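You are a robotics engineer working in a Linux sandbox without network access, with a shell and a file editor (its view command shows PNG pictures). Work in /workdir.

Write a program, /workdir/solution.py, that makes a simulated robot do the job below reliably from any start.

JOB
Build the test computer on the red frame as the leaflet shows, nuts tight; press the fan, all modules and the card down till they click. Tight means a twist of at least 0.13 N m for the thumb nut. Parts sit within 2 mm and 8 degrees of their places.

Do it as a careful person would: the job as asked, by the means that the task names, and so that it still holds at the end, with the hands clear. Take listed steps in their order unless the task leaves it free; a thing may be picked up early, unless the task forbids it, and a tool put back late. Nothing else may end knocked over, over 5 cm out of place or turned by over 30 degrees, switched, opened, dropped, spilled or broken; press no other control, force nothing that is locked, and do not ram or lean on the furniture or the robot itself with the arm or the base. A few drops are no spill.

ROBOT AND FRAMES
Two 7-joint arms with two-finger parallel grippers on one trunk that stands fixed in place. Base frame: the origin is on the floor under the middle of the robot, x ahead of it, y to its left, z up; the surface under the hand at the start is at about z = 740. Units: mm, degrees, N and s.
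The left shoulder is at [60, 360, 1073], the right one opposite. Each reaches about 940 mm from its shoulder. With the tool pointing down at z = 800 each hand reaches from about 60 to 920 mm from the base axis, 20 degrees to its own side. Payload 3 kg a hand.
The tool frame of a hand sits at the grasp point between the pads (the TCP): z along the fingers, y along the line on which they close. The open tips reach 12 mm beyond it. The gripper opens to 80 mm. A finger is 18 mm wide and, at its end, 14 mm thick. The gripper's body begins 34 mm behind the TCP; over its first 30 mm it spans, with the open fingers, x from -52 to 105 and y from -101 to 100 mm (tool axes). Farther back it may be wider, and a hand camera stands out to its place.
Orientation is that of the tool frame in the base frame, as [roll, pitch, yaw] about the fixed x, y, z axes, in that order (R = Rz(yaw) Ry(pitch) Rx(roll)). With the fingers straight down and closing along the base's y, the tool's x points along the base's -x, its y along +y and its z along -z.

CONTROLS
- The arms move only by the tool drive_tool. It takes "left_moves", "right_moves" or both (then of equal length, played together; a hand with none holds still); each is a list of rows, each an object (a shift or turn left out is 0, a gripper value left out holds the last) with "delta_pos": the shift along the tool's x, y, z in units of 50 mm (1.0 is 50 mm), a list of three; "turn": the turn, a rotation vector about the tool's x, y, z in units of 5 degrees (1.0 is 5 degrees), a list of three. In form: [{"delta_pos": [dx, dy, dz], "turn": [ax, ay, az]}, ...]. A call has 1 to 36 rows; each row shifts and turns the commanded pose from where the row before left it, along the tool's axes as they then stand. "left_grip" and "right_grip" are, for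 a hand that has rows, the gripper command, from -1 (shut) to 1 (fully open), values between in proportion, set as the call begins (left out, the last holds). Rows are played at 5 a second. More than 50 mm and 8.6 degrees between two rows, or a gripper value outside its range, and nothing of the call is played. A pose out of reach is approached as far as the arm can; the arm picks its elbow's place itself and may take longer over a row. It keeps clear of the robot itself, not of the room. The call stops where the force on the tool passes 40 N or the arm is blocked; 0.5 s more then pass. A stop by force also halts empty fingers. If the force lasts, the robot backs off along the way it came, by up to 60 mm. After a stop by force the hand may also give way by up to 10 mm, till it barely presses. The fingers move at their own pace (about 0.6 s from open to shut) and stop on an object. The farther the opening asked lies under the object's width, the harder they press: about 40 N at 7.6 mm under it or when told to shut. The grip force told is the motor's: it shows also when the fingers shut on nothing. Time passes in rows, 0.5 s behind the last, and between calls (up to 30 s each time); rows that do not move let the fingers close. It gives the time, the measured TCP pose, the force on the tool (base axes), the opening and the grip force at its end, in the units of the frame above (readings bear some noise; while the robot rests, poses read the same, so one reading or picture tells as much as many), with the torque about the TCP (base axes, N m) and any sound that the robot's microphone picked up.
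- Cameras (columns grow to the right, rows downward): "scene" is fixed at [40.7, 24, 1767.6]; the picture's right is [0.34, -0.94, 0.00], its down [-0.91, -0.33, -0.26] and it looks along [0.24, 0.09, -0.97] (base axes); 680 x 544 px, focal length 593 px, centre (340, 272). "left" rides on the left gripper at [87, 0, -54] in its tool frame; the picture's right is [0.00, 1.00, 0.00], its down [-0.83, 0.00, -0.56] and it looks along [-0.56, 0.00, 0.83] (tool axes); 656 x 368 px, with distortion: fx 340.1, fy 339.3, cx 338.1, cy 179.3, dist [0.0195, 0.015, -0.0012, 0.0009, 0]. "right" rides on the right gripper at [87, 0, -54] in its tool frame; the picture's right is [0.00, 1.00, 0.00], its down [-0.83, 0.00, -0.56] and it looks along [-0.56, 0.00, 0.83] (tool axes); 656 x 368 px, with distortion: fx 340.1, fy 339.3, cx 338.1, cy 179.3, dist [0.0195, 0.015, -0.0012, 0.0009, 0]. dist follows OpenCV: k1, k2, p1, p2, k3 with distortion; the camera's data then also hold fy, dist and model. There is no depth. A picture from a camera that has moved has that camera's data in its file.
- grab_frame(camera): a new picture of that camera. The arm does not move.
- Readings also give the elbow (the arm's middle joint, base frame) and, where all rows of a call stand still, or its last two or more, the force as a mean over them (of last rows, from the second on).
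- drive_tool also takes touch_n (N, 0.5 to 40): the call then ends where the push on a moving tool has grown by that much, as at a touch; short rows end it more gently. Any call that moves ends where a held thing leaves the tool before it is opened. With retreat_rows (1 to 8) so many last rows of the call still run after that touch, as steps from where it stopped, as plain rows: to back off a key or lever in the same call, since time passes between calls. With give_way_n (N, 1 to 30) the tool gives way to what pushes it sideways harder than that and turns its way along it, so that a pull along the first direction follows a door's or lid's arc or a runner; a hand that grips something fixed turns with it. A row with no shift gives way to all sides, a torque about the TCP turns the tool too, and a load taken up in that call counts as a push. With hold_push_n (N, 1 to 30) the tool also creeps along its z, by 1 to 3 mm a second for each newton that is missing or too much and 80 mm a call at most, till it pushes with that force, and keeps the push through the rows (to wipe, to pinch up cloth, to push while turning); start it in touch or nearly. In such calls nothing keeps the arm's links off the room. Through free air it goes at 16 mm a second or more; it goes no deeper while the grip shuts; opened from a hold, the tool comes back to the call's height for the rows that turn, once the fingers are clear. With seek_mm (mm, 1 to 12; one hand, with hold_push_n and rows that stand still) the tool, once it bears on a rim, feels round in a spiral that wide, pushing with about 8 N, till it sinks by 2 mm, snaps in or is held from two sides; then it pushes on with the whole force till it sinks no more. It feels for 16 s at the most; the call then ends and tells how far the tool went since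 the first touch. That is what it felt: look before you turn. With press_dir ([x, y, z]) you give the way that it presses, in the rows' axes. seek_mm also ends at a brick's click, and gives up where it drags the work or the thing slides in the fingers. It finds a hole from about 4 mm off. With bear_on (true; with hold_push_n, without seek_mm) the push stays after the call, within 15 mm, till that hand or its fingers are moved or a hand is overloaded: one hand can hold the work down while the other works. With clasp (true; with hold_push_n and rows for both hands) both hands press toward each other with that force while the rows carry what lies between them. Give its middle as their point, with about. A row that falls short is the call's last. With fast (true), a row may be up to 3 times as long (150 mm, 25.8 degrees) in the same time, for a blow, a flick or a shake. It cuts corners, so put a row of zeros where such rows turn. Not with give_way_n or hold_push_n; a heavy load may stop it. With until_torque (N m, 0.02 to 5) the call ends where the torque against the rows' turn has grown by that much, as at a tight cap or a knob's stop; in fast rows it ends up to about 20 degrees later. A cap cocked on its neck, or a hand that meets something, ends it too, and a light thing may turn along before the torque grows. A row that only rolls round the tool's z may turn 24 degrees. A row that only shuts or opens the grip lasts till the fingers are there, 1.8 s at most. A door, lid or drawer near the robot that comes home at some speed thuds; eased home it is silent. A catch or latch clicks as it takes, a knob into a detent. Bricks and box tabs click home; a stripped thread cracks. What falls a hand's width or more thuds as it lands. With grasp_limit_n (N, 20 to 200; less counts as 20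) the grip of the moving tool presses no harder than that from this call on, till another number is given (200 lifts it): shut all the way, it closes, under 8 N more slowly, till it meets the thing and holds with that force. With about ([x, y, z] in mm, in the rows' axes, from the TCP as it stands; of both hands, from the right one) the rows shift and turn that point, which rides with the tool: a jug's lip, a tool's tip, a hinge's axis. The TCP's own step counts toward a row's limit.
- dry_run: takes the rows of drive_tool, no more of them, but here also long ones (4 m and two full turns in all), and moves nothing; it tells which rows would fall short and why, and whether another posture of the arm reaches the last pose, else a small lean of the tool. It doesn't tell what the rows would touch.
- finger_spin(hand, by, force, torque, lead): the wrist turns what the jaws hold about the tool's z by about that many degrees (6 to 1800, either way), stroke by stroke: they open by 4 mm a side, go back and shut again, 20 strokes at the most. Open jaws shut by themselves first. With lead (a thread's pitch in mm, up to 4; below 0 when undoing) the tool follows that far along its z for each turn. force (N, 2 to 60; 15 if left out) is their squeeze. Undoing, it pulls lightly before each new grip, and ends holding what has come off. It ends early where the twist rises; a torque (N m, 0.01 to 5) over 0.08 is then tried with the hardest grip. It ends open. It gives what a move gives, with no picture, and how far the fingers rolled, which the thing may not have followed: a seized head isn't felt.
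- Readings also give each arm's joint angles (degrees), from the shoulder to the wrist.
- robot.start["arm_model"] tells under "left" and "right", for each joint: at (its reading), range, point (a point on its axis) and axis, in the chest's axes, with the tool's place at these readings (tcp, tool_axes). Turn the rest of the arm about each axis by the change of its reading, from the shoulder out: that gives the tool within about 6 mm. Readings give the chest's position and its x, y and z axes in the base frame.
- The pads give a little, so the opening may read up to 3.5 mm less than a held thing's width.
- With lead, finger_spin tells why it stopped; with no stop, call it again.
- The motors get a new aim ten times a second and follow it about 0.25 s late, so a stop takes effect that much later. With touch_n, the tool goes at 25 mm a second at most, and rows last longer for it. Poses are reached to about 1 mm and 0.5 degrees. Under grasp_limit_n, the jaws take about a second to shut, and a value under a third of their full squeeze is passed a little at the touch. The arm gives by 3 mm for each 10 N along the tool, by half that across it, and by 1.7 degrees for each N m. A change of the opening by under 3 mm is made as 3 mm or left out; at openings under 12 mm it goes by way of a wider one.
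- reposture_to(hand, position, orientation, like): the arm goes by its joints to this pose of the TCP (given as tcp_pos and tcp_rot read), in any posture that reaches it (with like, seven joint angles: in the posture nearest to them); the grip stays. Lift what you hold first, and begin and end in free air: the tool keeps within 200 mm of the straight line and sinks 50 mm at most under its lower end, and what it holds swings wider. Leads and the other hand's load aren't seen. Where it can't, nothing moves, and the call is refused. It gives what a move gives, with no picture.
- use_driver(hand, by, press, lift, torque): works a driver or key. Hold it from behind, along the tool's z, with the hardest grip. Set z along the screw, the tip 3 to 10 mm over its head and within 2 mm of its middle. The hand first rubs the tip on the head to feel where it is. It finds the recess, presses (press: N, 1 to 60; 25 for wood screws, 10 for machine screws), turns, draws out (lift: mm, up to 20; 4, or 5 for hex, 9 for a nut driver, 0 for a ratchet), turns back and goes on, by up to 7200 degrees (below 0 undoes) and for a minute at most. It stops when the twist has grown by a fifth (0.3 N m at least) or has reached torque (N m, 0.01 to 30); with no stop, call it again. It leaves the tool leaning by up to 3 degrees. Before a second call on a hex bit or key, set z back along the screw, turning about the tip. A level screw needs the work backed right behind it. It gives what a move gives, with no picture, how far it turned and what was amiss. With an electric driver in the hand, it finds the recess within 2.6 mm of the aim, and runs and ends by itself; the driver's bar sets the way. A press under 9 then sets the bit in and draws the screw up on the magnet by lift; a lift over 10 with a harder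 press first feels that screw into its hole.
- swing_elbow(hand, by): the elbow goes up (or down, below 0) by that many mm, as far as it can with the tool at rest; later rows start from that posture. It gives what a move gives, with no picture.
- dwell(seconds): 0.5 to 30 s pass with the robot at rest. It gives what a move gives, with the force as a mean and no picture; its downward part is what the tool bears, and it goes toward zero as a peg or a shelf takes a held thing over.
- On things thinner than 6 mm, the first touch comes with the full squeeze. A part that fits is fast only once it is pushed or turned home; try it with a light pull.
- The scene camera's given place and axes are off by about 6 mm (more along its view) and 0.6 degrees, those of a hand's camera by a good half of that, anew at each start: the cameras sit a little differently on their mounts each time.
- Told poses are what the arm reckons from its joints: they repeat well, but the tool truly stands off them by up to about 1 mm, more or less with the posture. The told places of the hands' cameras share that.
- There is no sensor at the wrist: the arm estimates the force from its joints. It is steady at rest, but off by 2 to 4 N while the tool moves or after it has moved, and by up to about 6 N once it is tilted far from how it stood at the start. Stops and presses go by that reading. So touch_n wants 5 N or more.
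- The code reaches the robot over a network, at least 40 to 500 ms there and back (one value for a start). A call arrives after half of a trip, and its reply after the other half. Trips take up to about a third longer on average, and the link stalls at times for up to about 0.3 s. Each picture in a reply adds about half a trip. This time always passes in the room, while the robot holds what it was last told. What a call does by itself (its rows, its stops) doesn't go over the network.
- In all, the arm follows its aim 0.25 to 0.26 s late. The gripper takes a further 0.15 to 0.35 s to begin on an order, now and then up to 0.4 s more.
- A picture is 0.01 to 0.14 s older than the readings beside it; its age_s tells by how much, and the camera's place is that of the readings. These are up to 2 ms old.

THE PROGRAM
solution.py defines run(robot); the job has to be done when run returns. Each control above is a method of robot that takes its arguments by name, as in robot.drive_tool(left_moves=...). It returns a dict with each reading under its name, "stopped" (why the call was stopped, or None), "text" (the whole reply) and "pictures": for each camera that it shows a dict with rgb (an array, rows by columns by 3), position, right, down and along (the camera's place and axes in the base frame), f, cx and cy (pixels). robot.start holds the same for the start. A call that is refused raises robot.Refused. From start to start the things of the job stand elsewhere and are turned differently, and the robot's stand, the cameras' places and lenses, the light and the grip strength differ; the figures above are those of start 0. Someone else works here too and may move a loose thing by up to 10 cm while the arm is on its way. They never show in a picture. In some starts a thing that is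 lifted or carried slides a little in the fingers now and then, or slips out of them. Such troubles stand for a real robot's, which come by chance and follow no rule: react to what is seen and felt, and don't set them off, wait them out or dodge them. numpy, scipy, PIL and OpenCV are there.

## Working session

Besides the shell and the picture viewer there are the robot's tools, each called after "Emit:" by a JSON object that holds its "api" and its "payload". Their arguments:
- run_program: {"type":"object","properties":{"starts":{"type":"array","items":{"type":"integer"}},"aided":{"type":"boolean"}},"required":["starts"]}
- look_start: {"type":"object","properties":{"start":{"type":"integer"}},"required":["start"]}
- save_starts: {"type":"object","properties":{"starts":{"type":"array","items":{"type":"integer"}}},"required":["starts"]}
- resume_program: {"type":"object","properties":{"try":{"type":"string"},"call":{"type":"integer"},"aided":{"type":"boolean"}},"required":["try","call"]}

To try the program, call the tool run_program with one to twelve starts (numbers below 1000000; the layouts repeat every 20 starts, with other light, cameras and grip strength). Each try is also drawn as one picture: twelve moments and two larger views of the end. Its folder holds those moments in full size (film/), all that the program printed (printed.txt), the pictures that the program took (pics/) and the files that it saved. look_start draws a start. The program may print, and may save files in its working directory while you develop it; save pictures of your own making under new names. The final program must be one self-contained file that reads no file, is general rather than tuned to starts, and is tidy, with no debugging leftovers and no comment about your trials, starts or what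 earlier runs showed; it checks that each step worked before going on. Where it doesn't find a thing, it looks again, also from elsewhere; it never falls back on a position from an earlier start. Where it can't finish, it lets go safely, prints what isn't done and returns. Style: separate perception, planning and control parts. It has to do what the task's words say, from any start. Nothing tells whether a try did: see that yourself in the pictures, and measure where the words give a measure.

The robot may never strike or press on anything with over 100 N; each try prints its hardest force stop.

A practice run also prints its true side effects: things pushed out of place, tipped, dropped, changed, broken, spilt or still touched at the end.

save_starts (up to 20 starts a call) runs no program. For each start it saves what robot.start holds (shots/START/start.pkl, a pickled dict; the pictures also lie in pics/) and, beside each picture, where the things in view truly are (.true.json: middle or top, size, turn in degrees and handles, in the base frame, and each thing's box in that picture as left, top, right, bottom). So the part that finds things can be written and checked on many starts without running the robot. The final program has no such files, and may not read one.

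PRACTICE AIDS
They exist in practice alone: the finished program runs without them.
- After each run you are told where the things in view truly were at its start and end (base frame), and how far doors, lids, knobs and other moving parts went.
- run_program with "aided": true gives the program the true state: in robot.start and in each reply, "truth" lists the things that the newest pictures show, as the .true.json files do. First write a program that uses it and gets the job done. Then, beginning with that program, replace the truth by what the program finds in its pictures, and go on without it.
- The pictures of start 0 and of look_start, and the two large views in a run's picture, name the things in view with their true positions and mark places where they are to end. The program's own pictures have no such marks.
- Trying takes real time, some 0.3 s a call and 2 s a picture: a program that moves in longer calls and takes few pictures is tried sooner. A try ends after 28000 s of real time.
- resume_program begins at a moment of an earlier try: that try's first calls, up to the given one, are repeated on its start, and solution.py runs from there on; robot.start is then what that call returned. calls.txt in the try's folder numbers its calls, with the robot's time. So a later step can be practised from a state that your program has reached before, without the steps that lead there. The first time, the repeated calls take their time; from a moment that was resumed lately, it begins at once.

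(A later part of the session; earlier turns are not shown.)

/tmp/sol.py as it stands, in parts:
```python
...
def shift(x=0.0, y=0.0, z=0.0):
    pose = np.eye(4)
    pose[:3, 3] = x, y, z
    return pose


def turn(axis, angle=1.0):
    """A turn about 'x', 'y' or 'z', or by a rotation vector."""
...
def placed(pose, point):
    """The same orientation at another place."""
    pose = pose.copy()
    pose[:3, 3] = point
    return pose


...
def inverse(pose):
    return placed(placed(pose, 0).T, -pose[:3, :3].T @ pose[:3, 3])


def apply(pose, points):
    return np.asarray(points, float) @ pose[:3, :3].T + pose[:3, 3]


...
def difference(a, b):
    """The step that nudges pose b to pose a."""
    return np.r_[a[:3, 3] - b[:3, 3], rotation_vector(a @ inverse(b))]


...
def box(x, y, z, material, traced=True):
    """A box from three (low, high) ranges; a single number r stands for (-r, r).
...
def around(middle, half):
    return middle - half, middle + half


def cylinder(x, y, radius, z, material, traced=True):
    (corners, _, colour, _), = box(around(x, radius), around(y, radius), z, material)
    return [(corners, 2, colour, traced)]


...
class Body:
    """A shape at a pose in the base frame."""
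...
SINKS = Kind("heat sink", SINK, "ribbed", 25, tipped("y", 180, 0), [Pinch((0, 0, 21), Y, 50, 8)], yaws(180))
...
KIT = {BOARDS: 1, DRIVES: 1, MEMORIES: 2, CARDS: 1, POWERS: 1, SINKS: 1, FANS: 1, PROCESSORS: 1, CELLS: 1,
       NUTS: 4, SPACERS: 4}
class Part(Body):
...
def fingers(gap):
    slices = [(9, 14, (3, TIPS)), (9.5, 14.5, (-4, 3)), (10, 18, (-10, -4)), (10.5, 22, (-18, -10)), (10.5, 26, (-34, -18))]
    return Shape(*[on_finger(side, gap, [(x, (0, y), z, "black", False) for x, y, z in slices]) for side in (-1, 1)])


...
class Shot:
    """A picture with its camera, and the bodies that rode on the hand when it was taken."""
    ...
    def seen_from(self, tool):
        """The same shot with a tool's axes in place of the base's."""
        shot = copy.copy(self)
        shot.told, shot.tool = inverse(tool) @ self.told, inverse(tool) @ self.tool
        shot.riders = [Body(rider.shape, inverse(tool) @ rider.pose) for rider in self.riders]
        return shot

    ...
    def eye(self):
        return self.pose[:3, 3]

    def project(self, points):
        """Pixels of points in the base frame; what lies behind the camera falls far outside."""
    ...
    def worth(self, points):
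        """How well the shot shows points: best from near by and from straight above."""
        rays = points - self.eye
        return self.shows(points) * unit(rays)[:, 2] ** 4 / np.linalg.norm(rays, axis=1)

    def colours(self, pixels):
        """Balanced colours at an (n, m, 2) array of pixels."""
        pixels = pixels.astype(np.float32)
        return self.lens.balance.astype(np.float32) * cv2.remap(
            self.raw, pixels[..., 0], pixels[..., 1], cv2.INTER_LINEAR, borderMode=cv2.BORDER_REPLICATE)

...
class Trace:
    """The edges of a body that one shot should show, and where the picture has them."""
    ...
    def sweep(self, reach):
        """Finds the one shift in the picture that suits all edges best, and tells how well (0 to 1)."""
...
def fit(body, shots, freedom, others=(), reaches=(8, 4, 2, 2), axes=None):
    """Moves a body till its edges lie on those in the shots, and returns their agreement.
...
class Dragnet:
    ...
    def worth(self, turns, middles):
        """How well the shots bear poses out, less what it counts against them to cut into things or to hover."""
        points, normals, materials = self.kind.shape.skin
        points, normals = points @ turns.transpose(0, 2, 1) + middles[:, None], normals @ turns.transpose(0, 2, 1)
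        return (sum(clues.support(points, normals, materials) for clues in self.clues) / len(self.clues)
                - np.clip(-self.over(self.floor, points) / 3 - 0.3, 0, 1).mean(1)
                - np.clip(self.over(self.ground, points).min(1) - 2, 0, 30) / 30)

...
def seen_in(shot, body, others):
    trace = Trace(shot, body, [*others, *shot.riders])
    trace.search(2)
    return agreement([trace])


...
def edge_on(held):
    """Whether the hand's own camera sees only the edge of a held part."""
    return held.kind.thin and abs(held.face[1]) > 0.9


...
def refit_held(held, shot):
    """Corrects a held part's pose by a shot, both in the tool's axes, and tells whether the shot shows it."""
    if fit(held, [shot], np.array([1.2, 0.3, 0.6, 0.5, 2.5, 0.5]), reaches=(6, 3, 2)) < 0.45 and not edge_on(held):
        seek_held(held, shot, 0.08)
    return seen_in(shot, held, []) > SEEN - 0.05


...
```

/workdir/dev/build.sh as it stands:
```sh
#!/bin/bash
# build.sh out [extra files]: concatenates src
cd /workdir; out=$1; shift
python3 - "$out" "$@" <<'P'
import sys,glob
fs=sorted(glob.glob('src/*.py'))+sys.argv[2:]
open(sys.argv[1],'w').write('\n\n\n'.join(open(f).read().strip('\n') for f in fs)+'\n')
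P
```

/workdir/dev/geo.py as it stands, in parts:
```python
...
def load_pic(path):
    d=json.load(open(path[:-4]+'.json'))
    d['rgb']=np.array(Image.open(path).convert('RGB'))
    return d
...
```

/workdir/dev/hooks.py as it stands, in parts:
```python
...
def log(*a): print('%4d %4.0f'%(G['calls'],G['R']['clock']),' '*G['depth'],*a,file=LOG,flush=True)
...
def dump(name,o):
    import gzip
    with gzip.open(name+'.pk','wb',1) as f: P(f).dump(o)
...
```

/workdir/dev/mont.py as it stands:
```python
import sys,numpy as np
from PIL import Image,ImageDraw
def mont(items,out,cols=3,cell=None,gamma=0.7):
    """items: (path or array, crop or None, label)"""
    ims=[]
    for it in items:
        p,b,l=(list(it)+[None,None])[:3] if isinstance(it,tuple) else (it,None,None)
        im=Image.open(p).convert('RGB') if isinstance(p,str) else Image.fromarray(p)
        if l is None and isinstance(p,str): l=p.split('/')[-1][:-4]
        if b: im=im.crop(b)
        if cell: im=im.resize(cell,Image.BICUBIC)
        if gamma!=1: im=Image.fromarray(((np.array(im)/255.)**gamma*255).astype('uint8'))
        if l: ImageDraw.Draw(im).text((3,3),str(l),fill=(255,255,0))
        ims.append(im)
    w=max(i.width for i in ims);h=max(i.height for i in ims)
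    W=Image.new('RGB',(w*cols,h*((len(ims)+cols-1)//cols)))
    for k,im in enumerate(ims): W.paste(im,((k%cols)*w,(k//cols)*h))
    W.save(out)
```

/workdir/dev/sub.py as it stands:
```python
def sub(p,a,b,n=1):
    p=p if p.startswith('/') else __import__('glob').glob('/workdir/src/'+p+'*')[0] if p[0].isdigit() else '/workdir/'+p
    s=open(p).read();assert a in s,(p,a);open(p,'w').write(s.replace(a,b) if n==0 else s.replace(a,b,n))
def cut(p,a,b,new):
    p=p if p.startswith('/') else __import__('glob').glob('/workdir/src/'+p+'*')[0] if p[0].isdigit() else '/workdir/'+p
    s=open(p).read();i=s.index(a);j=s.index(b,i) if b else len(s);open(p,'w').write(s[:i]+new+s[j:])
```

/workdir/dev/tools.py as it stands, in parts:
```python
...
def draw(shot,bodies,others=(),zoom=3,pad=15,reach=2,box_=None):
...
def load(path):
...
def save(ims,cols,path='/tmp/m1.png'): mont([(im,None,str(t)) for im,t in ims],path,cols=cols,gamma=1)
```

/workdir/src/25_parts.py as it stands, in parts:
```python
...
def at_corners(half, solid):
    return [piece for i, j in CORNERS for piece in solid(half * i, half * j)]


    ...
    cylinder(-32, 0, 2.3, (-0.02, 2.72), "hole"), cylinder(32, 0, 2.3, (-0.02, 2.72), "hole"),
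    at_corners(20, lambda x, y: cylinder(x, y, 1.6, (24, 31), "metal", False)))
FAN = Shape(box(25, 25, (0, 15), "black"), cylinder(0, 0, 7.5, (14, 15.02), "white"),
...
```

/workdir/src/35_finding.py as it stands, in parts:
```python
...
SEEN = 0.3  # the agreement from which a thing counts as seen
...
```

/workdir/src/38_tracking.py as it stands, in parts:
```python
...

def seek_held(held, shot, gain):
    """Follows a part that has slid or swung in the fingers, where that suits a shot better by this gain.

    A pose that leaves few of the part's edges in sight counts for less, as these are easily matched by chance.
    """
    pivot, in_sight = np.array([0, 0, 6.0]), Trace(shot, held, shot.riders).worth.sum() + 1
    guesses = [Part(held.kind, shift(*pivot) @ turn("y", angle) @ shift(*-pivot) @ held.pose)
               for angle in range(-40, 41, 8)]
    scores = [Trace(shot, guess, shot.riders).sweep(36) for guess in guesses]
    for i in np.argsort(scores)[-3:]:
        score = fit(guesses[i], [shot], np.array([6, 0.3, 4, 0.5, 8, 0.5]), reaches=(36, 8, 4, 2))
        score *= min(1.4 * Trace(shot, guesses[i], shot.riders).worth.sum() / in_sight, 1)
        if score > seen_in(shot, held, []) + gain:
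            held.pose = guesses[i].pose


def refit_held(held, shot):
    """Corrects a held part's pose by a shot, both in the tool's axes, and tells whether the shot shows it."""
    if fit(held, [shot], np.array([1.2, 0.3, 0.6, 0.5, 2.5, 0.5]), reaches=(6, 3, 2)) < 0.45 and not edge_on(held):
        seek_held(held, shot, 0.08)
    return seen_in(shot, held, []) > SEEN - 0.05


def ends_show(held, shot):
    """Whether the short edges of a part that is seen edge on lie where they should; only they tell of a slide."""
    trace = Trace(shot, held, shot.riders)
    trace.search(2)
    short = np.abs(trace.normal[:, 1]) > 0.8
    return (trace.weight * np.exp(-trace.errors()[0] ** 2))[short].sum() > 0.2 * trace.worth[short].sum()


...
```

```bash
cd /workdir && grep -h -A1 "SEEK" runs/0[345]*/log.txt | grep SEEK | grep -v " 0 \[" | awk '{$1="";$2="";print}' | grep -v "\[0. 0. 0. 0. 0. 0.\]" | cut -c1-70 | tr '\n' ';'; echo; cat > /tmp/t5.py <<'EOF'
from tools import *
import re
# collect held sink shots
out=[]
for d in sorted(glob.glob('/workdir/runs/0[2-5]*')):
    for j in sorted(glob.glob(d+'/d*_h_sink.jpg')):
        n=int(os.path.basename(j)[1:5]);f=f'{d}/held{n:04d}.pk'
        if os.path.exists(f): out.append(f)
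print(len(out),len({os.path.dirname(f) for f in out}))
pickle.dump(out,open('/tmp/sinkheld.pkl','wb'))
EOF
dev/py /tmp/t5.py; python3 -c "
import json;j=json.load(open('runs/053_start304/pics/205_left.json'));print(j)"; ls runs/053_start304/pics | grep png | sed -n '95,125p' | tr '\n' ' '; sed -n '464,468p' runs/053_start304/calls.txt
```

```text
  SEEK 0.61 0.08 [-0.2 0. 2.8 0.1 0.6 0. ];  SEEK 0.57 0.08 [ 0.1 -0.1 1.7 0.1 -1.9 -0.2];  SEEK 0.52 0.08 [-0.4 0.1 -1.5 0. -4.5 0. ];  SEEK 0.58 0.08 [ 0.5 -0. -0.9 0. -7.5 -0. ];  SEEK 0.50 0.08 [ -4.2 0. -1. 0. -32.5 0. ];  SEEK 0.29 0.08 [ 6.1 0.1 0.6 0. 13.9 0. ];  SEEK 0.47 0.08 [ -5.2 0. 0.8 0. -25.1 0. ];  SEEK 0.27 0.08 [ 3.6 -0. 0.4 -0. 23.2 0. ];  SEEK 0.63 0.08 [ -3.9 -0. -2.7 -0. -22.2 0. ];  SEEK 0.53 0.08 [ 1.7 -0.2 1.3 0.3 1.1 -0.2];  SEEK 0.55 0.08 [ 0.1 0. 0.4 0. -2.4 -0. ];  SEEK 0.55 0.08 [-16.6 0. -12.5 -0. -44.1 -0. ];  SEEK 0.61 0.08 [ 0.4 -0. -2.5 -0. 1. 0. ];  SEEK 0.51 0.08 [ 0.1 -0.2 2.9 -0.6 2.5 -0. ];  SEEK 0.55 0.08 [ 0.1 -0.1 -0.6 0.1 -0.3 -0.2];  SEEK 0.54 0.08 [ 0.2 -0. 1.4 -0.2 1.8 0. ];  SEEK 0.30 0.08 [ 0.4 0. -2.2 0. 9.7 0. ];  SEEK 0.47 0.08 [ 1.6 -0. 3.3 -0. -2. -0. ];  SEEK 0.72 0.08 [ -0.5 -0.1 0.6 0. -10.6 -0.1];  SEEK 0.46 0.08 [ -0.4 0.1 0.8 -0. -24.5 0.1];  SEEK 0.41 0.08 [-0.9 0. 1.2 0. -6.7 0. ];  SEEK 0.52 0.08 [-13.6 -0.1 -7.2 -0. -27.4 0.1];  SEEK 0.72 0.08 [-11.4 0. -7.4 -0. -4.7 0.1];
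33 16
{'position': [629.1, 21.9, 865.2], 'right': [-0.4065, 0.9136, 0.0011], 'down': [0.7549, 0.3352, 0.5637], 'along': [0.5146, 0.23, -0.826], 'f': 340.1, 'cx': 338.1, 'cy': 179.3, 'fy': 339.3, 'dist': [0.0195, 0.015, -0.0012, 0.0009, 0], 'model': 'radial', 'age_s': 0.039}
545_left.png 560_left.png 564_left.png 567_left.png 569_left.png 571_left.png 574_left.png 577_left.png 580_left.png 582_left.png 584_left.png 589_left.png 591_left.png 598_left.png 602_left.png 604_left.png 611_left.png 613_left.png 628_left.png 632_left.png 634_left.png 642_left.png 644_left.png 675_left.png 709_left.png 713_left.png 715_left.png 722_left.png 724_left.png 727_left.png 729_left.png 464 1011.5 s reposture_to
465 1012.4 s drive_tool
466 1012.5 s grab_frame
467 1017.6 s drive_tool
468 1017.6 s grab_frame
```

```bash
cd /workdir && cat >> dev/tools.py <<'EOF'
def shot_at(run,call,gap=80):
    """the shot of a grab_frame call in a run"""
    d=glob.glob('/workdir/runs/'+run+'*')[0]
    grabs=[int(l.split()[0]) for l in open(d+'/calls.txt') if l.strip().endswith('grab_frame')]
    pics=sorted((f for f in glob.glob(d+'/pics/*.png') if not os.path.basename(f).startswith('000')),key=lambda f:int(os.path.basename(f).split('_')[0]))
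    assert len(grabs)==len(pics),(len(grabs),len(pics))
    f=pics[grabs.index(call)];side=f[:-4].split('_')[-1]
    A=load(sorted(glob.glob(d+'/state*.pk'))[0])[3][side=='left']
    s=Shot(load_pic(f),A[0]);s.tool=s.told@inverse(A[1]);s.riders=[Body(fingers(round(gap)),s.tool)];return s
EOF
cat > /tmp/t5.py <<'EOF'
from tools import *
import re
S=[]
for f in pickle.load(open('/tmp/sinkheld.pkl','rb')):
    held,shot=load(f);fit(held,[shot],np.array([1.2, 0.3, 0.6, 0.5, 2.5, 0.5]),reaches=(6,3,2));S.append((f[14:26]+f[-7:-3],shot,held.pose))
for d in sorted(glob.glob('/workdir/runs/053*')):
    t=open(d+'/log.txt').read()
    if '=== step 11' not in t: continue
    t=t.split('=== step 11')[1].split('=== step 12')[0]
    for m in list(re.finditer(r'^ *(\d+) +\d+ +held \S+ \[.*?\] \[(.*?)\]',t,re.M))[:2]:
        c=int(m[1]);p=np.array(m[2].split(),float);s=shot_at(os.path.basename(d),c,49);s=s.seen_from(s.tool)
        if '304' in d: p=np.array([-2.9,0,28.6])
        a=np.degrees(np.arctan2(p[0],p[2]));best=(0,None)
        for da in (0,-3,3,-6,6):
            h=Part(SINKS,placed(turn('y',a+da)@turn('y',180),p));sc=fit(h,[s],np.array([1.2, 0.3, 0.6, 0.5, 2.5, 0.5]),reaches=(6,3,2));best=max(best,(sc,h.pose),key=lambda e:e[0])
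        S.append((d[-12:]+' %d'%c,s,best[1]))
pickle.dump(S,open('/tmp/sinkset.pkl','wb'))
save([(draw(s,[Part(SINKS,p)],zoom=(230,250)),n[-9:]+' %.2f'%seen_in(s,Part(SINKS,p),[])) for n,s,p in S[1::2]],8)
print(len(S))
EOF
dev/py /tmp/t5.py
```

```text
Traceback (most recent call last):
  File "/tmp/t5.py", line 11, in <module>
    c=int(m[1]);p=np.array(m[2].split(),float);s=shot_at(os.path.basename(d),c,49);s=s.seen_from(s.tool)
                                                 ~~~~~~~^^^^^^^^^^^^^^^^^^^^^^^^^^
  File "/workdir/dev/tools.py", line 108, in shot_at
    f=pics[grabs.index(call)];side=f[:-4].split('_')[-1]
           ~~~~~~~~~~~^^^^^^
ValueError: 495 is not in list
```

View /tmp/m1.png

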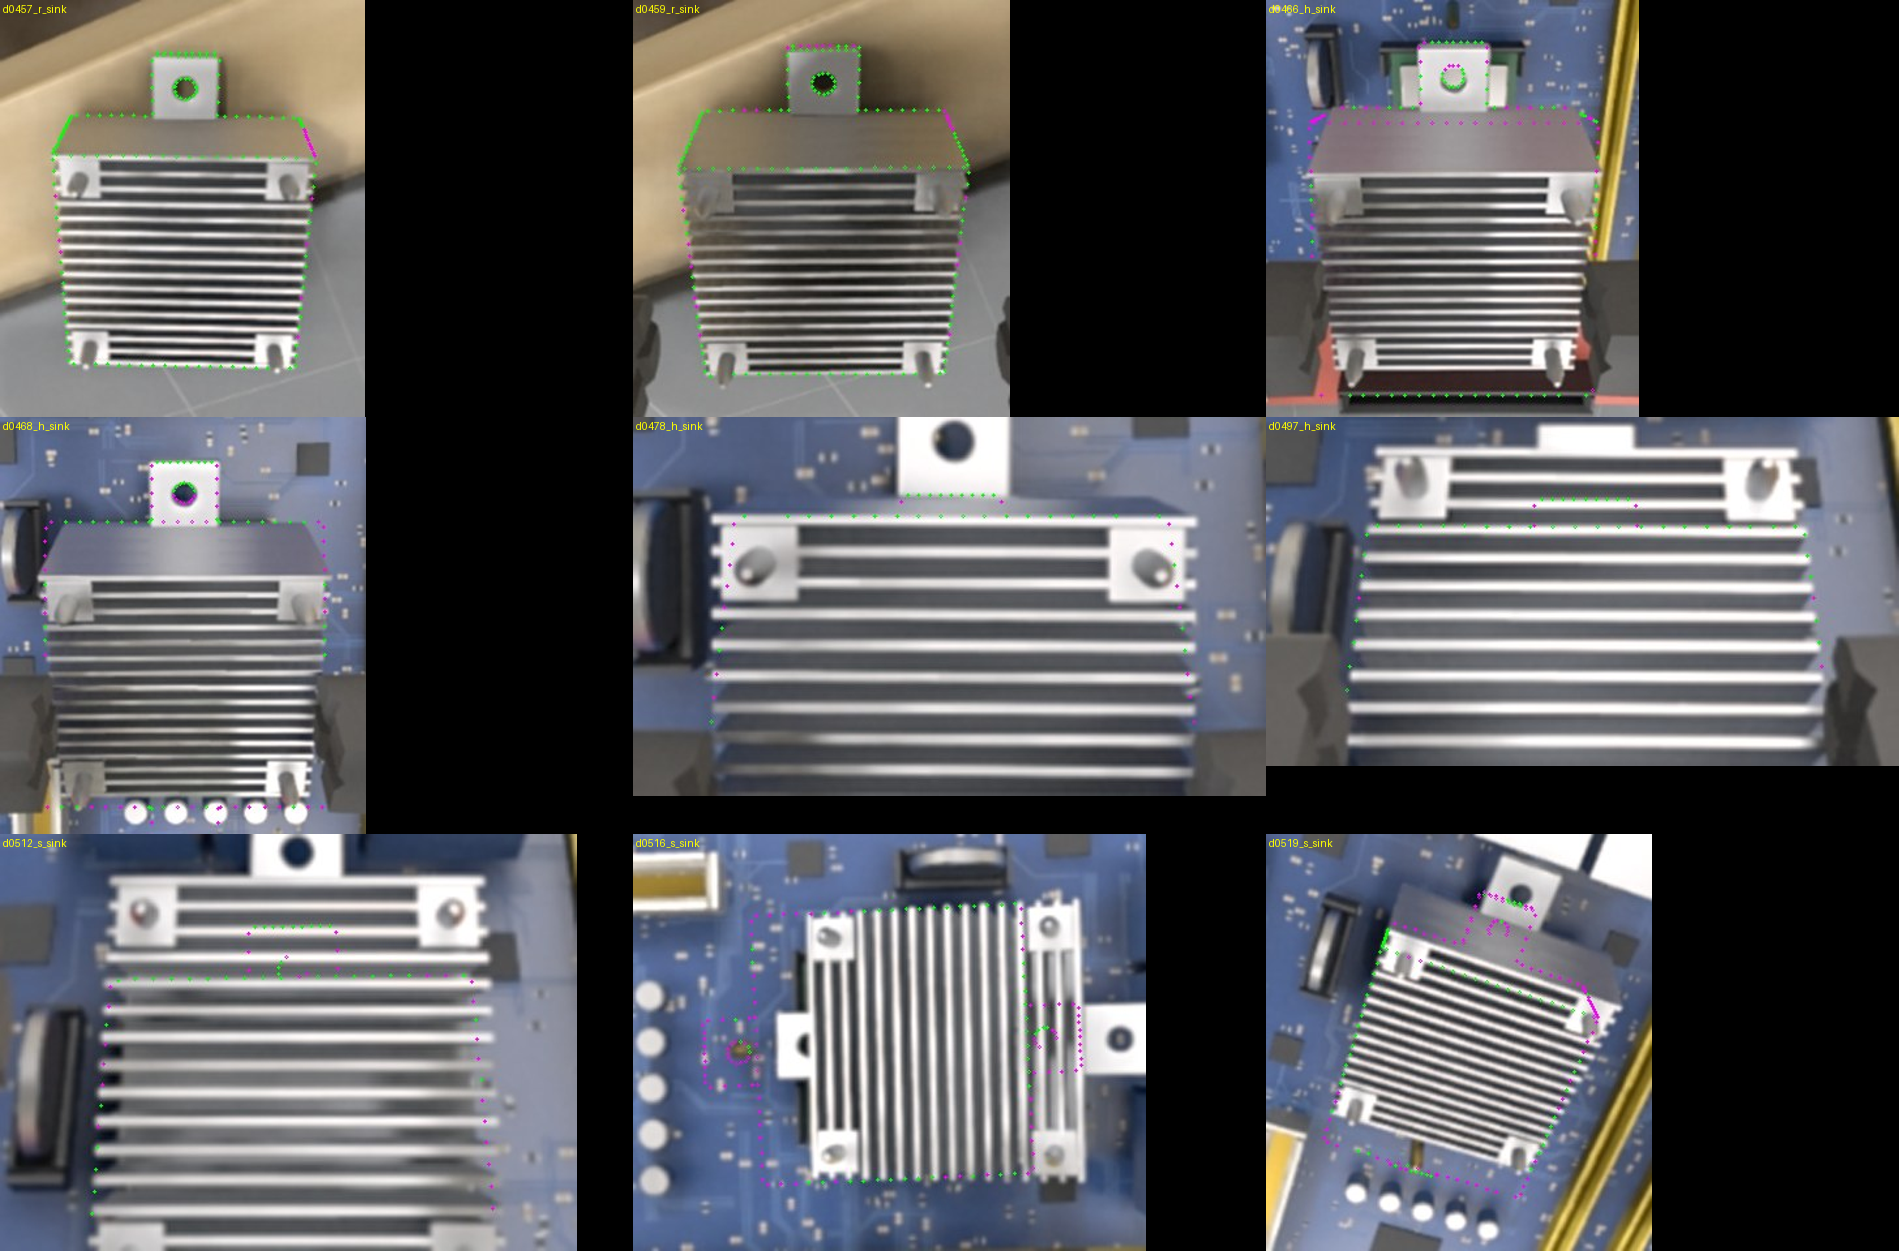

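```bash
cd /workdir && python3 - <<'EOF'
s=open('dev/tools.py').read()
s=s.replace("    f=pics[grabs.index(call)]","    call-=sum(1 for l in open(d+'/log.txt') if 'REFUSED' in l and int(l.split()[0])<call)\n    f=pics[grabs.index(call)]")
open('dev/tools.py','w').write(s)
EOF
dev/py /tmp/t5.py && python3 -c "
from PIL import Image;print(Image.open('/tmp/m1.png').size)"
```

```text
53
(1840, 1000)
```

View /tmp/m1.png

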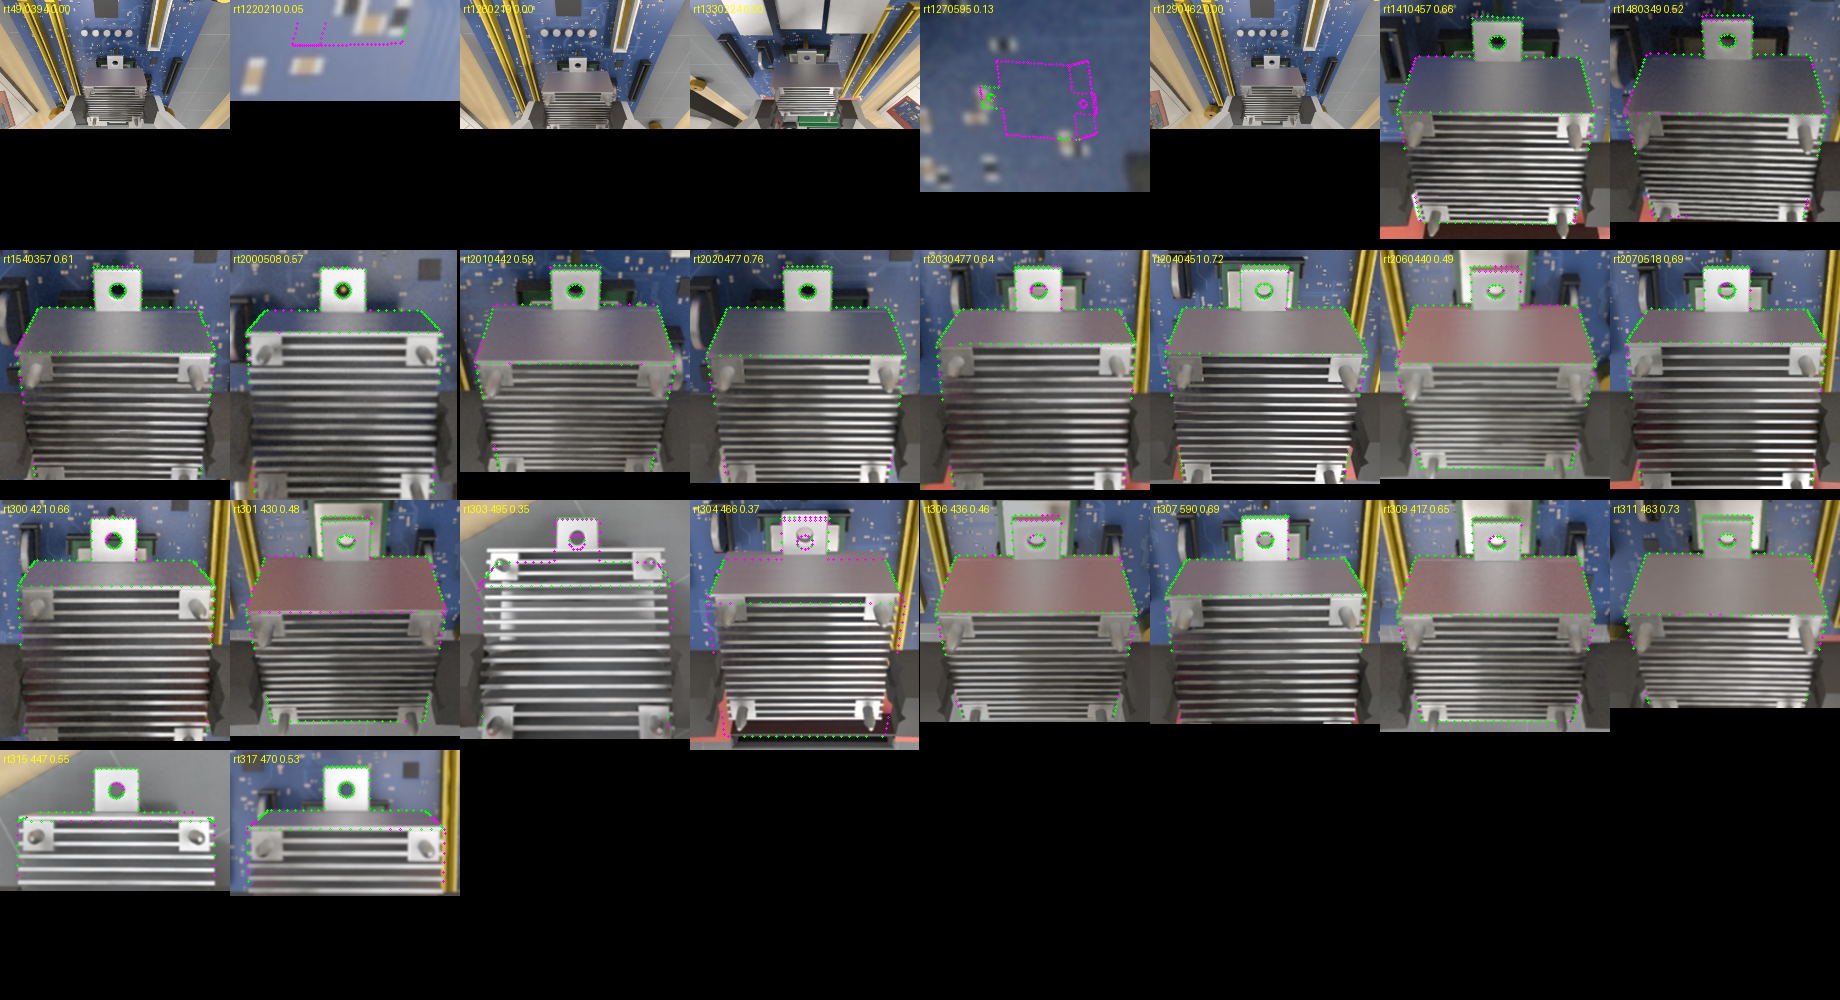

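```bash
cd /workdir && cat > /tmp/t6.py <<'EOF'
from tools import *
import collections
S=collections.defaultdict(list)
for n,s,p in pickle.load(open('/tmp/sinkset.pkl','rb')):
    if seen_in(s,Part(SINKS,p),[])>0.44 and '304' not in n: S[SINKS.name].append((n,s,p))
fs=sorted(glob.glob('/workdir/runs/0[34]*/held*.pk'),reverse=True)
np.random.seed(0);np.random.shuffle(fs)
for f in fs[:900]:
    try: held,shot=load(f)
    except Exception as e: continue
    if held.kind is SINKS or edge_on(held) or len(S[held.kind.name])>=16: continue
    if fit(held,[shot],np.array([1.2, 0.3, 0.6, 0.5, 2.5, 0.5]),reaches=(6,3,2))>0.45: S[held.kind.name].append((f[14:26]+f[-7:-3],shot,held.pose))
print({k:len(v) for k,v in S.items()})
pickle.dump(dict(S),open('/tmp/heldset.pkl','wb'))
EOF
time dev/py /tmp/t6.py
cat > dev/t_slide.py <<'EOF'
from tools import *
S=pickle.load(open('/tmp/heldset.pkl','rb'));K={k.name:k for k in KIT}
def job(a):
    name,i=a;n,s,p=S[name][i];rng=np.random.default_rng(i);r=[]
    fit_=Part(K[name],p);fit(fit_,[s],np.array([1.2, 0.3, 0.6, 0.5, 2.5, 0.5]),reaches=(3,2));p=fit_.pose
    for j in range(3):
        m=shift(rng.normal()*2,0,-rng.uniform(0,6))@shift(z=6)@turn('y',rng.normal()*7)@shift(z=-6) if j else np.eye(4)
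        h=Part(K[name],m@p);t=time.time();refit_held(h,s);d=difference(h.pose,p)
        r.append((j>0,np.abs(h.cloud-fit_.cloud).max(),seen_in(s,h,[]),time.time()-t))
    return name,r
if __name__=='__main__':
    from multiprocessing import Pool
    import collections;cv2.setNumThreads(1);R=collections.defaultdict(list)
    for name,r in Pool(2).imap(job,[(k,i) for k in S if len(sys.argv)<2 or any(a in k for a in sys.argv[1:]) for i in range(len(S[k]))][::1]): R[name]+=r
    for k,r in R.items():
        r=np.array(r);a=r[r[:,0]==0];b=r[r[:,0]==1]
        print('%-14s still: %d/%d bad, score %.2f | slid: ok %d, 1.2-3mm %d, >3mm %d of %d; %.1fs'%(k,(a[:,1]>1.2).sum(),len(a),a[:,2].mean(),(b[:,1]<1.2).sum(),((b[:,1]>=1.2)&(b[:,1]<3)).sum(),(b[:,1]>=3).sum(),len(b),b[:,3].mean()),np.sort(b[b[:,1]>=1.2,2]))
EOF
time dev/py dev/t_slide.py
```

```text
{'heat sink': 35, 'thumb nut': 16, 'spacer': 16, 'fan': 16, 'board': 16, 'card': 16, 'processor': 16, 'memory module': 2, 'drive': 1, 'power module': 1}
heat sink      still: 0/35 bad, score 0.63 | slid: ok 29, 1.2-3mm 17, >3mm 24 of 70; 0.9s [0.32 0.36 0.38 0.42 0.42 0.44 0.45 0.46 0.46 0.47 0.47 0.49 0.5  0.5  0.51 0.52 0.53 0.53 0.54 0.54 0.54 0.55 0.55 0.57 0.57 0.57 0.57 0.57 0.57 0.58 0.6  0.61 0.61
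 0.61 0.63 0.64 0.67 0.69 0.72 0.74 0.74]
thumb nut      still: 0/16 bad, score 0.72 | slid: ok 23, 1.2-3mm 9, >3mm 0 of 32; 0.7s [0.47 0.56 0.65 0.65 0.66 0.69 0.73 0.73 0.75]
spacer         still: 0/16 bad, score 0.69 | slid: ok 24, 1.2-3mm 7, >3mm 1 of 32; 0.5s [0.46 0.61 0.62 0.67 0.68 0.68 0.68 0.69]
fan            still: 0/16 bad, score 0.75 | slid: ok 30, 1.2-3mm 2, >3mm 0 of 32; 0.9s [0.59 0.62]
board          still: 0/16 bad, score 0.51 | slid: ok 25, 1.2-3mm 4, >3mm 3 of 32; 2.5s [0.15 0.21 0.33 0.4  0.41 0.47 0.48]
card           still: 0/16 bad, score 0.60 | slid: ok 23, 1.2-3mm 7, >3mm 2 of 32; 1.0s [0.41 0.47 0.5  0.53 0.56 0.58 0.62 0.63 0.63]
processor      still: 0/16 bad, score 0.58 | slid: ok 21, 1.2-3mm 4, >3mm 7 of 32; 0.9s [0.38 0.39 0.4  0.41 0.43 0.43 0.44 0.49 0.49 0.5  0.59]
memory module  still: 0/2 bad, score 0.61 | slid: ok 0, 1.2-3mm 0, >3mm 4 of 4; 1.1s [0.58 0.58 0.6  0.66]
drive          still: 0/1 bad, score 0.60 | slid: ok 2, 1.2-3mm 0, >3mm 0 of 2; 1.2s []
power module   still: 0/1 bad, score 0.51 | slid: ok 2, 1.2-3mm 0, >3mm 0 of 2; 1.3s []
real	0m18.857s
user	0m11.509s
sys	0m2.245s

real	2m29.819s
user	4m29.875s
sys	0m23.231s
```

```bash
cd /workdir && cat > /tmp/t7.py <<'EOF'
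from tools import *
S=pickle.load(open('/tmp/heldset.pkl','rb'))['heat sink']
# unwarp the top face of several held sinks
ims=[]
for n,s,p in S[::4]:
    x,y=np.meshgrid(np.arange(-42,42,0.2),np.arange(-30,30,0.2),indexing='ij')
    if p[0,0]<0: p=p@turn('z',180)
    im=s.colours(s.project(apply(p,np.stack([-x,y,np.full_like(x,24)],-1))));im=(np.clip(im,0,1)**.8*255).astype('uint8').copy()
    for v in (-25,-15,15,25):
        cv2.line(im,(int((v+30)*5),0),(int((v+30)*5),420),(255,0,0),1);cv2.line(im,(0,int((v+42)*5)),(300,int((v+42)*5)),(255,0,0),1)
    ims.append((im,n[-8:]))
save(ims[:8],4)
EOF
dev/py /tmp/t7.py; sed -n '60,181p' src/20_shapes.py
```

```text
    def _fixed_edges(self, spacing=1.5):
        """Points on box edges and cylinder rims: solid, place within it (0 to 1), tangent, crowd.

        The crowd is the number of neighbours that share a point's error in the model.
        """
        rows = [np.zeros((0, 8))]
        for i in np.flatnonzero(self.traced):
            size = self.high[i] - self.low[i]
            if self.axis[i] < 0:
                for a in np.flatnonzero(size > 1.3):
                    count, end = max(int(min(size[a] / spacing, 8 + size[a] / 4)), 1), min(1 / size[a], 0.5)
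                    for corner in itertools.product((0, 1), repeat=2):
                        place = np.insert(np.tile(corner, (count, 1)).astype(float), a,
                                          np.linspace(end, 1 - end, count), axis=1)
                        rows.append(np.c_[np.full(count, i), place, np.tile(np.eye(3)[a], (count, 1)),
                                          np.full(count, count * min(1, 40 / size[a]))])
            else:
                a = self.axis[i]
                count = int(max(14, np.pi * size[a - 1] / spacing))
                phase = np.arange(count) * 2 * np.pi / count
                ring = np.c_[np.cos(phase), np.sin(phase)]
                for end in (0, 1):
                    rows.append(np.c_[np.full(count, i), np.insert(ring / 2 + 0.5, a, end, axis=1),
                                      np.insert(ring[:, ::-1] * (-1, 1), a, 0, axis=1), np.full(count, count / 6)])
        return np.concatenate(rows)

    def edges(self, eye):
        """All edge points, with the outlines of cylinders as they are seen from the eye."""
        rows = [self._edges]
        for i in np.flatnonzero(self.traced & (self.axis >= 0)):
            a, size = self.axis[i], self.high[i] - self.low[i]
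            to_eye = np.delete(eye - (self.low[i] + self.high[i]) / 2, a)
            near = size[a - 1] / 2 / max(np.linalg.norm(to_eye), 1e-6)
            if size[a] > 2.5 and near < 0.8:
                count = int(size[a] / 1.2)
                along = np.linspace(0.8 / size[a], 1 - 0.8 / size[a], count)
                for side in (-1, 1):
                    phase = np.arctan2(to_eye[1], to_eye[0]) + side * np.arccos(near)
                    ring = np.tile([np.cos(phase), np.sin(phase)], (count, 1))
                    rows.append(np.c_[np.full(count, i), np.insert(ring / 2 + 0.5, a, along, axis=1),
                                      np.tile(np.eye(3)[a], (count, 1)), np.full(count, count)])
        rows = np.concatenate(rows)
        solid = rows[:, 0].astype(int)
        return self.low[solid] + rows[:, 1:4] * (self.high - self.low)[solid], rows[:, 4:7], rows[:, [0, 1, 2, 3, 7]]

    def cast(self, eye, rays):
        """For rays eye + t * ray: the first t that hits, the solid and the face's axis."""
        rays = np.where(np.abs(rays) < 1e-9, 1e-9, rays)
        first, second = (self.low - eye) / rays[:, None], (self.high - eye) / rays[:, None]
        near, far = np.minimum(first, second), np.maximum(first, second)
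        face, enter, leave = near.argmax(2), near.max(2), far.min(2)
        for i in np.flatnonzero(self.axis >= 0):
            a = self.axis[i]
            start = np.delete(eye - (self.low[i] + self.high[i]) / 2, a)
            flat = np.delete(rays, a, axis=1)
            square, half = (flat ** 2).sum(1), flat @ start
            gap = half ** 2 - square * (start @ start - ((self.high[i] - self.low[i])[a - 1] / 2) ** 2)
            root = np.sqrt(np.maximum(gap, 0))
            side = (-half - root) / square
            face[:, i] = np.where(side > near[:, i, a], 3, a)
            enter[:, i] = np.maximum(side, near[:, i, a])
            leave[:, i] = np.where(gap > 0, np.minimum((root - half) / square, far[:, i, a]), -1)
        enter = np.where((enter < leave) & (enter > 0), enter, np.inf)
        solid, rows = enter.argmin(1), np.arange(len(rays))
        return enter[rows, solid], solid, face[rows, solid]

    def distance(self, points):
        """How far points lie outside the shape (below 0: inside)."""
        offset = np.abs(points[:, None] - (self.low + self.high) / 2)
        half = (self.high - self.low) / 2
        over = offset - half
        for i in np.flatnonzero(self.axis >= 0):
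            across = [k for k in range(3) if k != self.axis[i]]
            over[:, i, across[0]] = np.linalg.norm(offset[:, i, across], axis=1) - half[i, across[0]]
            over[:, i, across[1]] = -1e3
        return (np.linalg.norm(np.maximum(over, 0), axis=2) + np.minimum(over.max(2), 0)).min(1)

    def skin(self):
        """Points spread evenly over the outside, as seen from the middle, with their normals and materials."""
        random, middle, hits = np.random.default_rng(0), self.bounds.mean(0), []
        for direction in unit(random.normal(size=(200, 3))):
            eye = middle + 1e4 * direction
            rays = middle + np.cross(direction, random.uniform(-self.radius, self.radius, (60, 3))) - eye
            depth, solid, _ = self.cast(eye, rays)
            hits += [(*eye + t * ray, i) for t, ray, i in zip(depth, rays, solid) if t < np.inf]
        hits = random.permutation(hits)[:240]
        points = hits[:, :3]
        normals = unit(np.transpose([self.distance(points + step) - self.distance(points - step) for step in 0.01 * np.eye(3)]))
        return points - middle, normals, self.material[hits[:, 3].astype(int)]

    def surface(self, spacing):
        """Points all over the solids."""
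        clouds = []
        for low, high, a in zip(self.low, self.high, self.axis):
            counts = np.maximum(np.ceil((high - low) / spacing).astype(int) + 1, 2 if a < 0 else 3)
            grid = np.stack(np.meshgrid(*[np.linspace(-1, 1, n) for n in counts]), -1).reshape(-1, 3)
            grid = grid[np.abs(grid).max(1) > 0.999]
            if a >= 0:
                across = [k for k in range(3) if k != a]
                flat = grid[:, across]
                grid[:, across] = unit(flat) * np.abs(flat).max(1, keepdims=True)
            clouds.append((low + high) / 2 + grid * (high - low) / 2)
        return np.concatenate(clouds)


class Body:
    """A shape at a pose in the base frame."""

    def __init__(self, shape, pose):
        self.shape, self.pose = shape, pose

    @property
    def middle(self):
        return apply(self.pose, self.shape.bounds.mean(0))

    def cast(self, eye, rays):
        return self.shape.cast(apply(inverse(self.pose), eye), rays @ self.pose[:3, :3])

    def distance(self, points):
        return self.shape.distance(apply(inverse(self.pose), points))
```

View /tmp/m1.png

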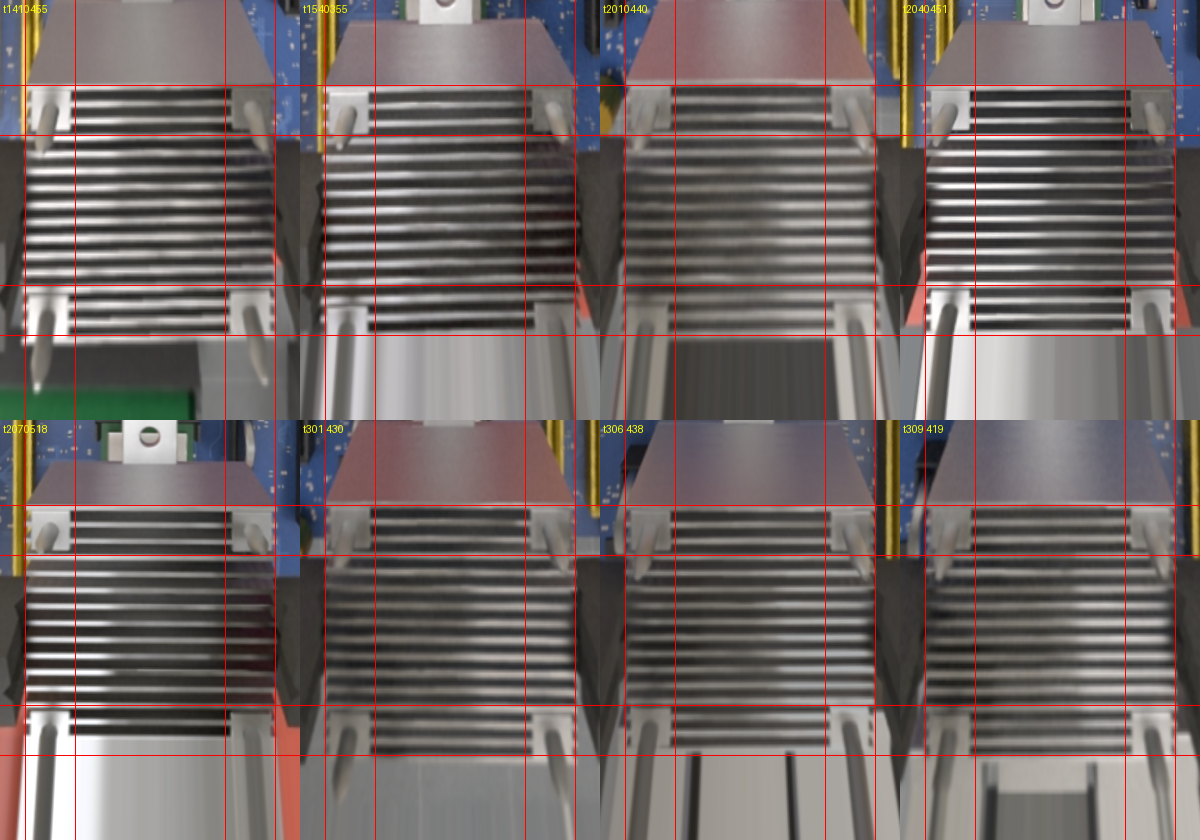

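```bash
cd /workdir && cp src/25_parts.py /tmp/25.bak && cp src/38_tracking.py /tmp/38.bak && cat > dev/e.py <<'EOF'
from sub import *
sub('25','''    at_corners(20, lambda x, y: cylinder(x, y, 1.6, (24, 31), "metal", False)))''','''    at_corners(20, lambda x, y: box(around(x, 4), around(y, 4), (23.5, 24.05), "white")
               + cylinder(x, y, 1.6, (24, 31), "metal", False)))''')
cut('38','def seek_held','def ends_show','''def seek_held(held, shot, gain):
    """Follows a part that has slid or swung in the fingers, where that suits a shot better by this gain.

    A pose counts for less the farther it is from the last one, and if it leaves few of the part's edges in sight,
    as these are easily matched by chance.
    """
    start, in_sight = held.pose, Trace(shot, held, shot.riders).worth.sum() + 1
    swings = [(slide, angle) for slide in (0, 3, 6) for angle in range(-40, 41, 8) if not slide or abs(angle) < 20]
    guesses = [Part(held.kind, shift(z=6 + slide) @ turn("y", angle) @ shift(z=-6) @ start) for slide, angle in swings]
    scores = [Trace(shot, guess, shot.riders).sweep(30) - 0.002 * abs(angle) for guess, (_, angle) in zip(guesses, swings)]
    best = seen_in(shot, held, []) + gain
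    for i in np.argsort(scores)[-5:]:
        score = fit(guesses[i], [shot], np.array([6, 0.3, 4, 0.5, 8, 0.5]), reaches=(30, 6, 4, 2, 2))
        score *= min(1.4 * Trace(shot, guesses[i], shot.riders).worth.sum() / in_sight, 1)
        score -= 0.003 * max(abs(difference(guesses[i].pose, start)[4]) - 8, 0)
        if score > best:
            best, held.pose = score, guesses[i].pose


def refit_held(held, shot):
    """Corrects a held part's pose by a shot, both in the tool's axes, and tells whether the shot shows it."""
    before = held.cloud
    score = fit(held, [shot], np.array([1.2, 0.3, 0.6, 0.5, 2.5, 0.5]), reaches=(6, 3, 2))
    if not edge_on(held) and (score < 0.6 or np.abs(held.cloud - before).max() > 1):
        seek_held(held, shot, 0.05)
    return seen_in(shot, held, []) > SEEN - 0.05


''')
EOF
dev/py dev/e.py; time dev/py dev/t_slide.py sink proc
```

```text
heat sink      still: 1/35 bad, score 0.64 | slid: ok 47, 1.2-3mm 17, >3mm 6 of 70; 2.0s [0.46 0.47 0.5  0.51 0.53 0.54 0.56 0.58 0.58 0.58 0.58 0.59 0.59 0.59 0.6  0.6  0.6  0.61 0.61 0.63 0.64 0.64 0.67]
processor      still: 0/16 bad, score 0.58 | slid: ok 30, 1.2-3mm 1, >3mm 1 of 32; 1.4s [0.32 0.48]
real	1m53.286s
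user	3m20.158s
sys	0m20.881s
```

```bash
cd /workdir && python3 - <<'EOF'
s=open('dev/t_slide.py').read()
s=s.replace("        r.append((j>0","        if os.environ.get('V') and np.abs(h.cloud-fit_.cloud).max()>1.2: print(n,j,d[[0,2,4]],'%.2f true %.2f'%(seen_in(s,h,[]),seen_in(s,fit_,[])),'prior',difference(m@p,p)[[0,2,4]],flush=True)\n        r.append((j>0")
open('dev/t_slide.py','w').write(s)
EOF
V=1 dev/py dev/t_slide.py sink
```

```text
035_start1410457 2 [0.76 0.75 3.03] 0.59 true 0.67 prior [-1.36 -1.9   3.12]
035_start1480347 1 [-0.31 -1.24 -2.96] 0.56 true 0.57 prior [-0.76 -1.79 -2.89]
035_start1480347 2 [ 0.84 -0.58  0.98] 0.53 true 0.57 prior [-1.74 -3.91  8.01]
035_start1540355 1 [-0.16 -1.43 -2.15] 0.60 true 0.51 prior [ 3.19 -3.14 11.65]
035_start1540355 2 [-0.23 -1.45 -2.26] 0.61 true 0.51 prior [ 1.3  -3.65 -0.04]
036_start2000506 2 [-0.12  0.77  0.79] 0.61 true 0.67 prior [ 3.47 -2.91  9.46]
036_start2010440 2 [ 0.14 -1.27 -1.61] 0.58 true 0.48 prior [-1.22 -5.23 -1.32]
036_start2010442 1 [-0.01 -1.12 -1.52] 0.63 true 0.55 prior [ -6.12  -2.19 -11.59]
036_start2020475 1 [0.49 0.3  2.03] 0.58 true 0.64 prior [-4.35 -1.62 -5.47]
036_start2010442 2 [-0.51 -1.09 -3.09] 0.67 true 0.55 prior [ 0.07 -4.33 -3.17]
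036_start2060440 2 [ 6.65  2.44 18.96] 0.46 true 0.53 prior [-2.4  -4.19  8.73]
036_start2060442 1 [0.42 0.54 1.7 ] 0.59 true 0.60 prior [-1.77 -0.34  2.76]
036_start2070520 0 [-0.38 -0.59 -1.05] 0.64 true 0.57 prior [0. 0. 0.]
053_start300 421 1 [-0.1   0.91  1.07] 0.59 true 0.69 prior [ 0.91 -3.71  4.72]
036_start2070520 1 [-0.38 -0.66 -1.67] 0.64 true 0.57 prior [ 0.77 -1.37 -3.78]
036_start2070520 2 [-0.4  -0.59 -1.06] 0.64 true 0.57 prior [-2.47 -1.28  0.13]
053_start301 430 1 [0.12 0.79 1.39] 0.50 true 0.52 prior [ 3.05 -3.12  9.78]
053_start306 436 2 [0.88 0.53 3.07] 0.51 true 0.57 prior [-10.55  -4.65 -14.88]
053_start307 590 1 [-0.05 -0.63 -2.41] 0.58 true 0.68 prior [-0.67 -0.39 -3.72]
053_start307 590 2 [-0.14  2.1   4.45] 0.47 true 0.68 prior [-2.1   0.45  6.49]
053_start309 417 1 [1.03 0.49 3.08] 0.54 true 0.65 prior [ 5.26 -1.98  6.75]
053_start311 463 2 [-0.25 -0.56 -1.39] 0.60 true 0.69 prior [-0.98 -0.79 -1.58]
053_start315 447 1 [ 0.14 -0.32 -4.4 ] 0.60 true 0.63 prior [0.66 0.49 4.25]
053_start311 465 1 [-0.43 -0.82 -2.33] 0.58 true 0.72 prior [ 0.4  -2.77 -6.79]
heat sink      still: 1/35 bad, score 0.64 | slid: ok 47, 1.2-3mm 17, >3mm 6 of 70; 1.9s [0.46 0.47 0.5  0.51 0.53 0.54 0.56 0.58 0.58 0.58 0.58 0.59 0.59 0.59 0.6  0.6  0.6  0.61 0.61 0.63 0.64 0.64 0.67]
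```

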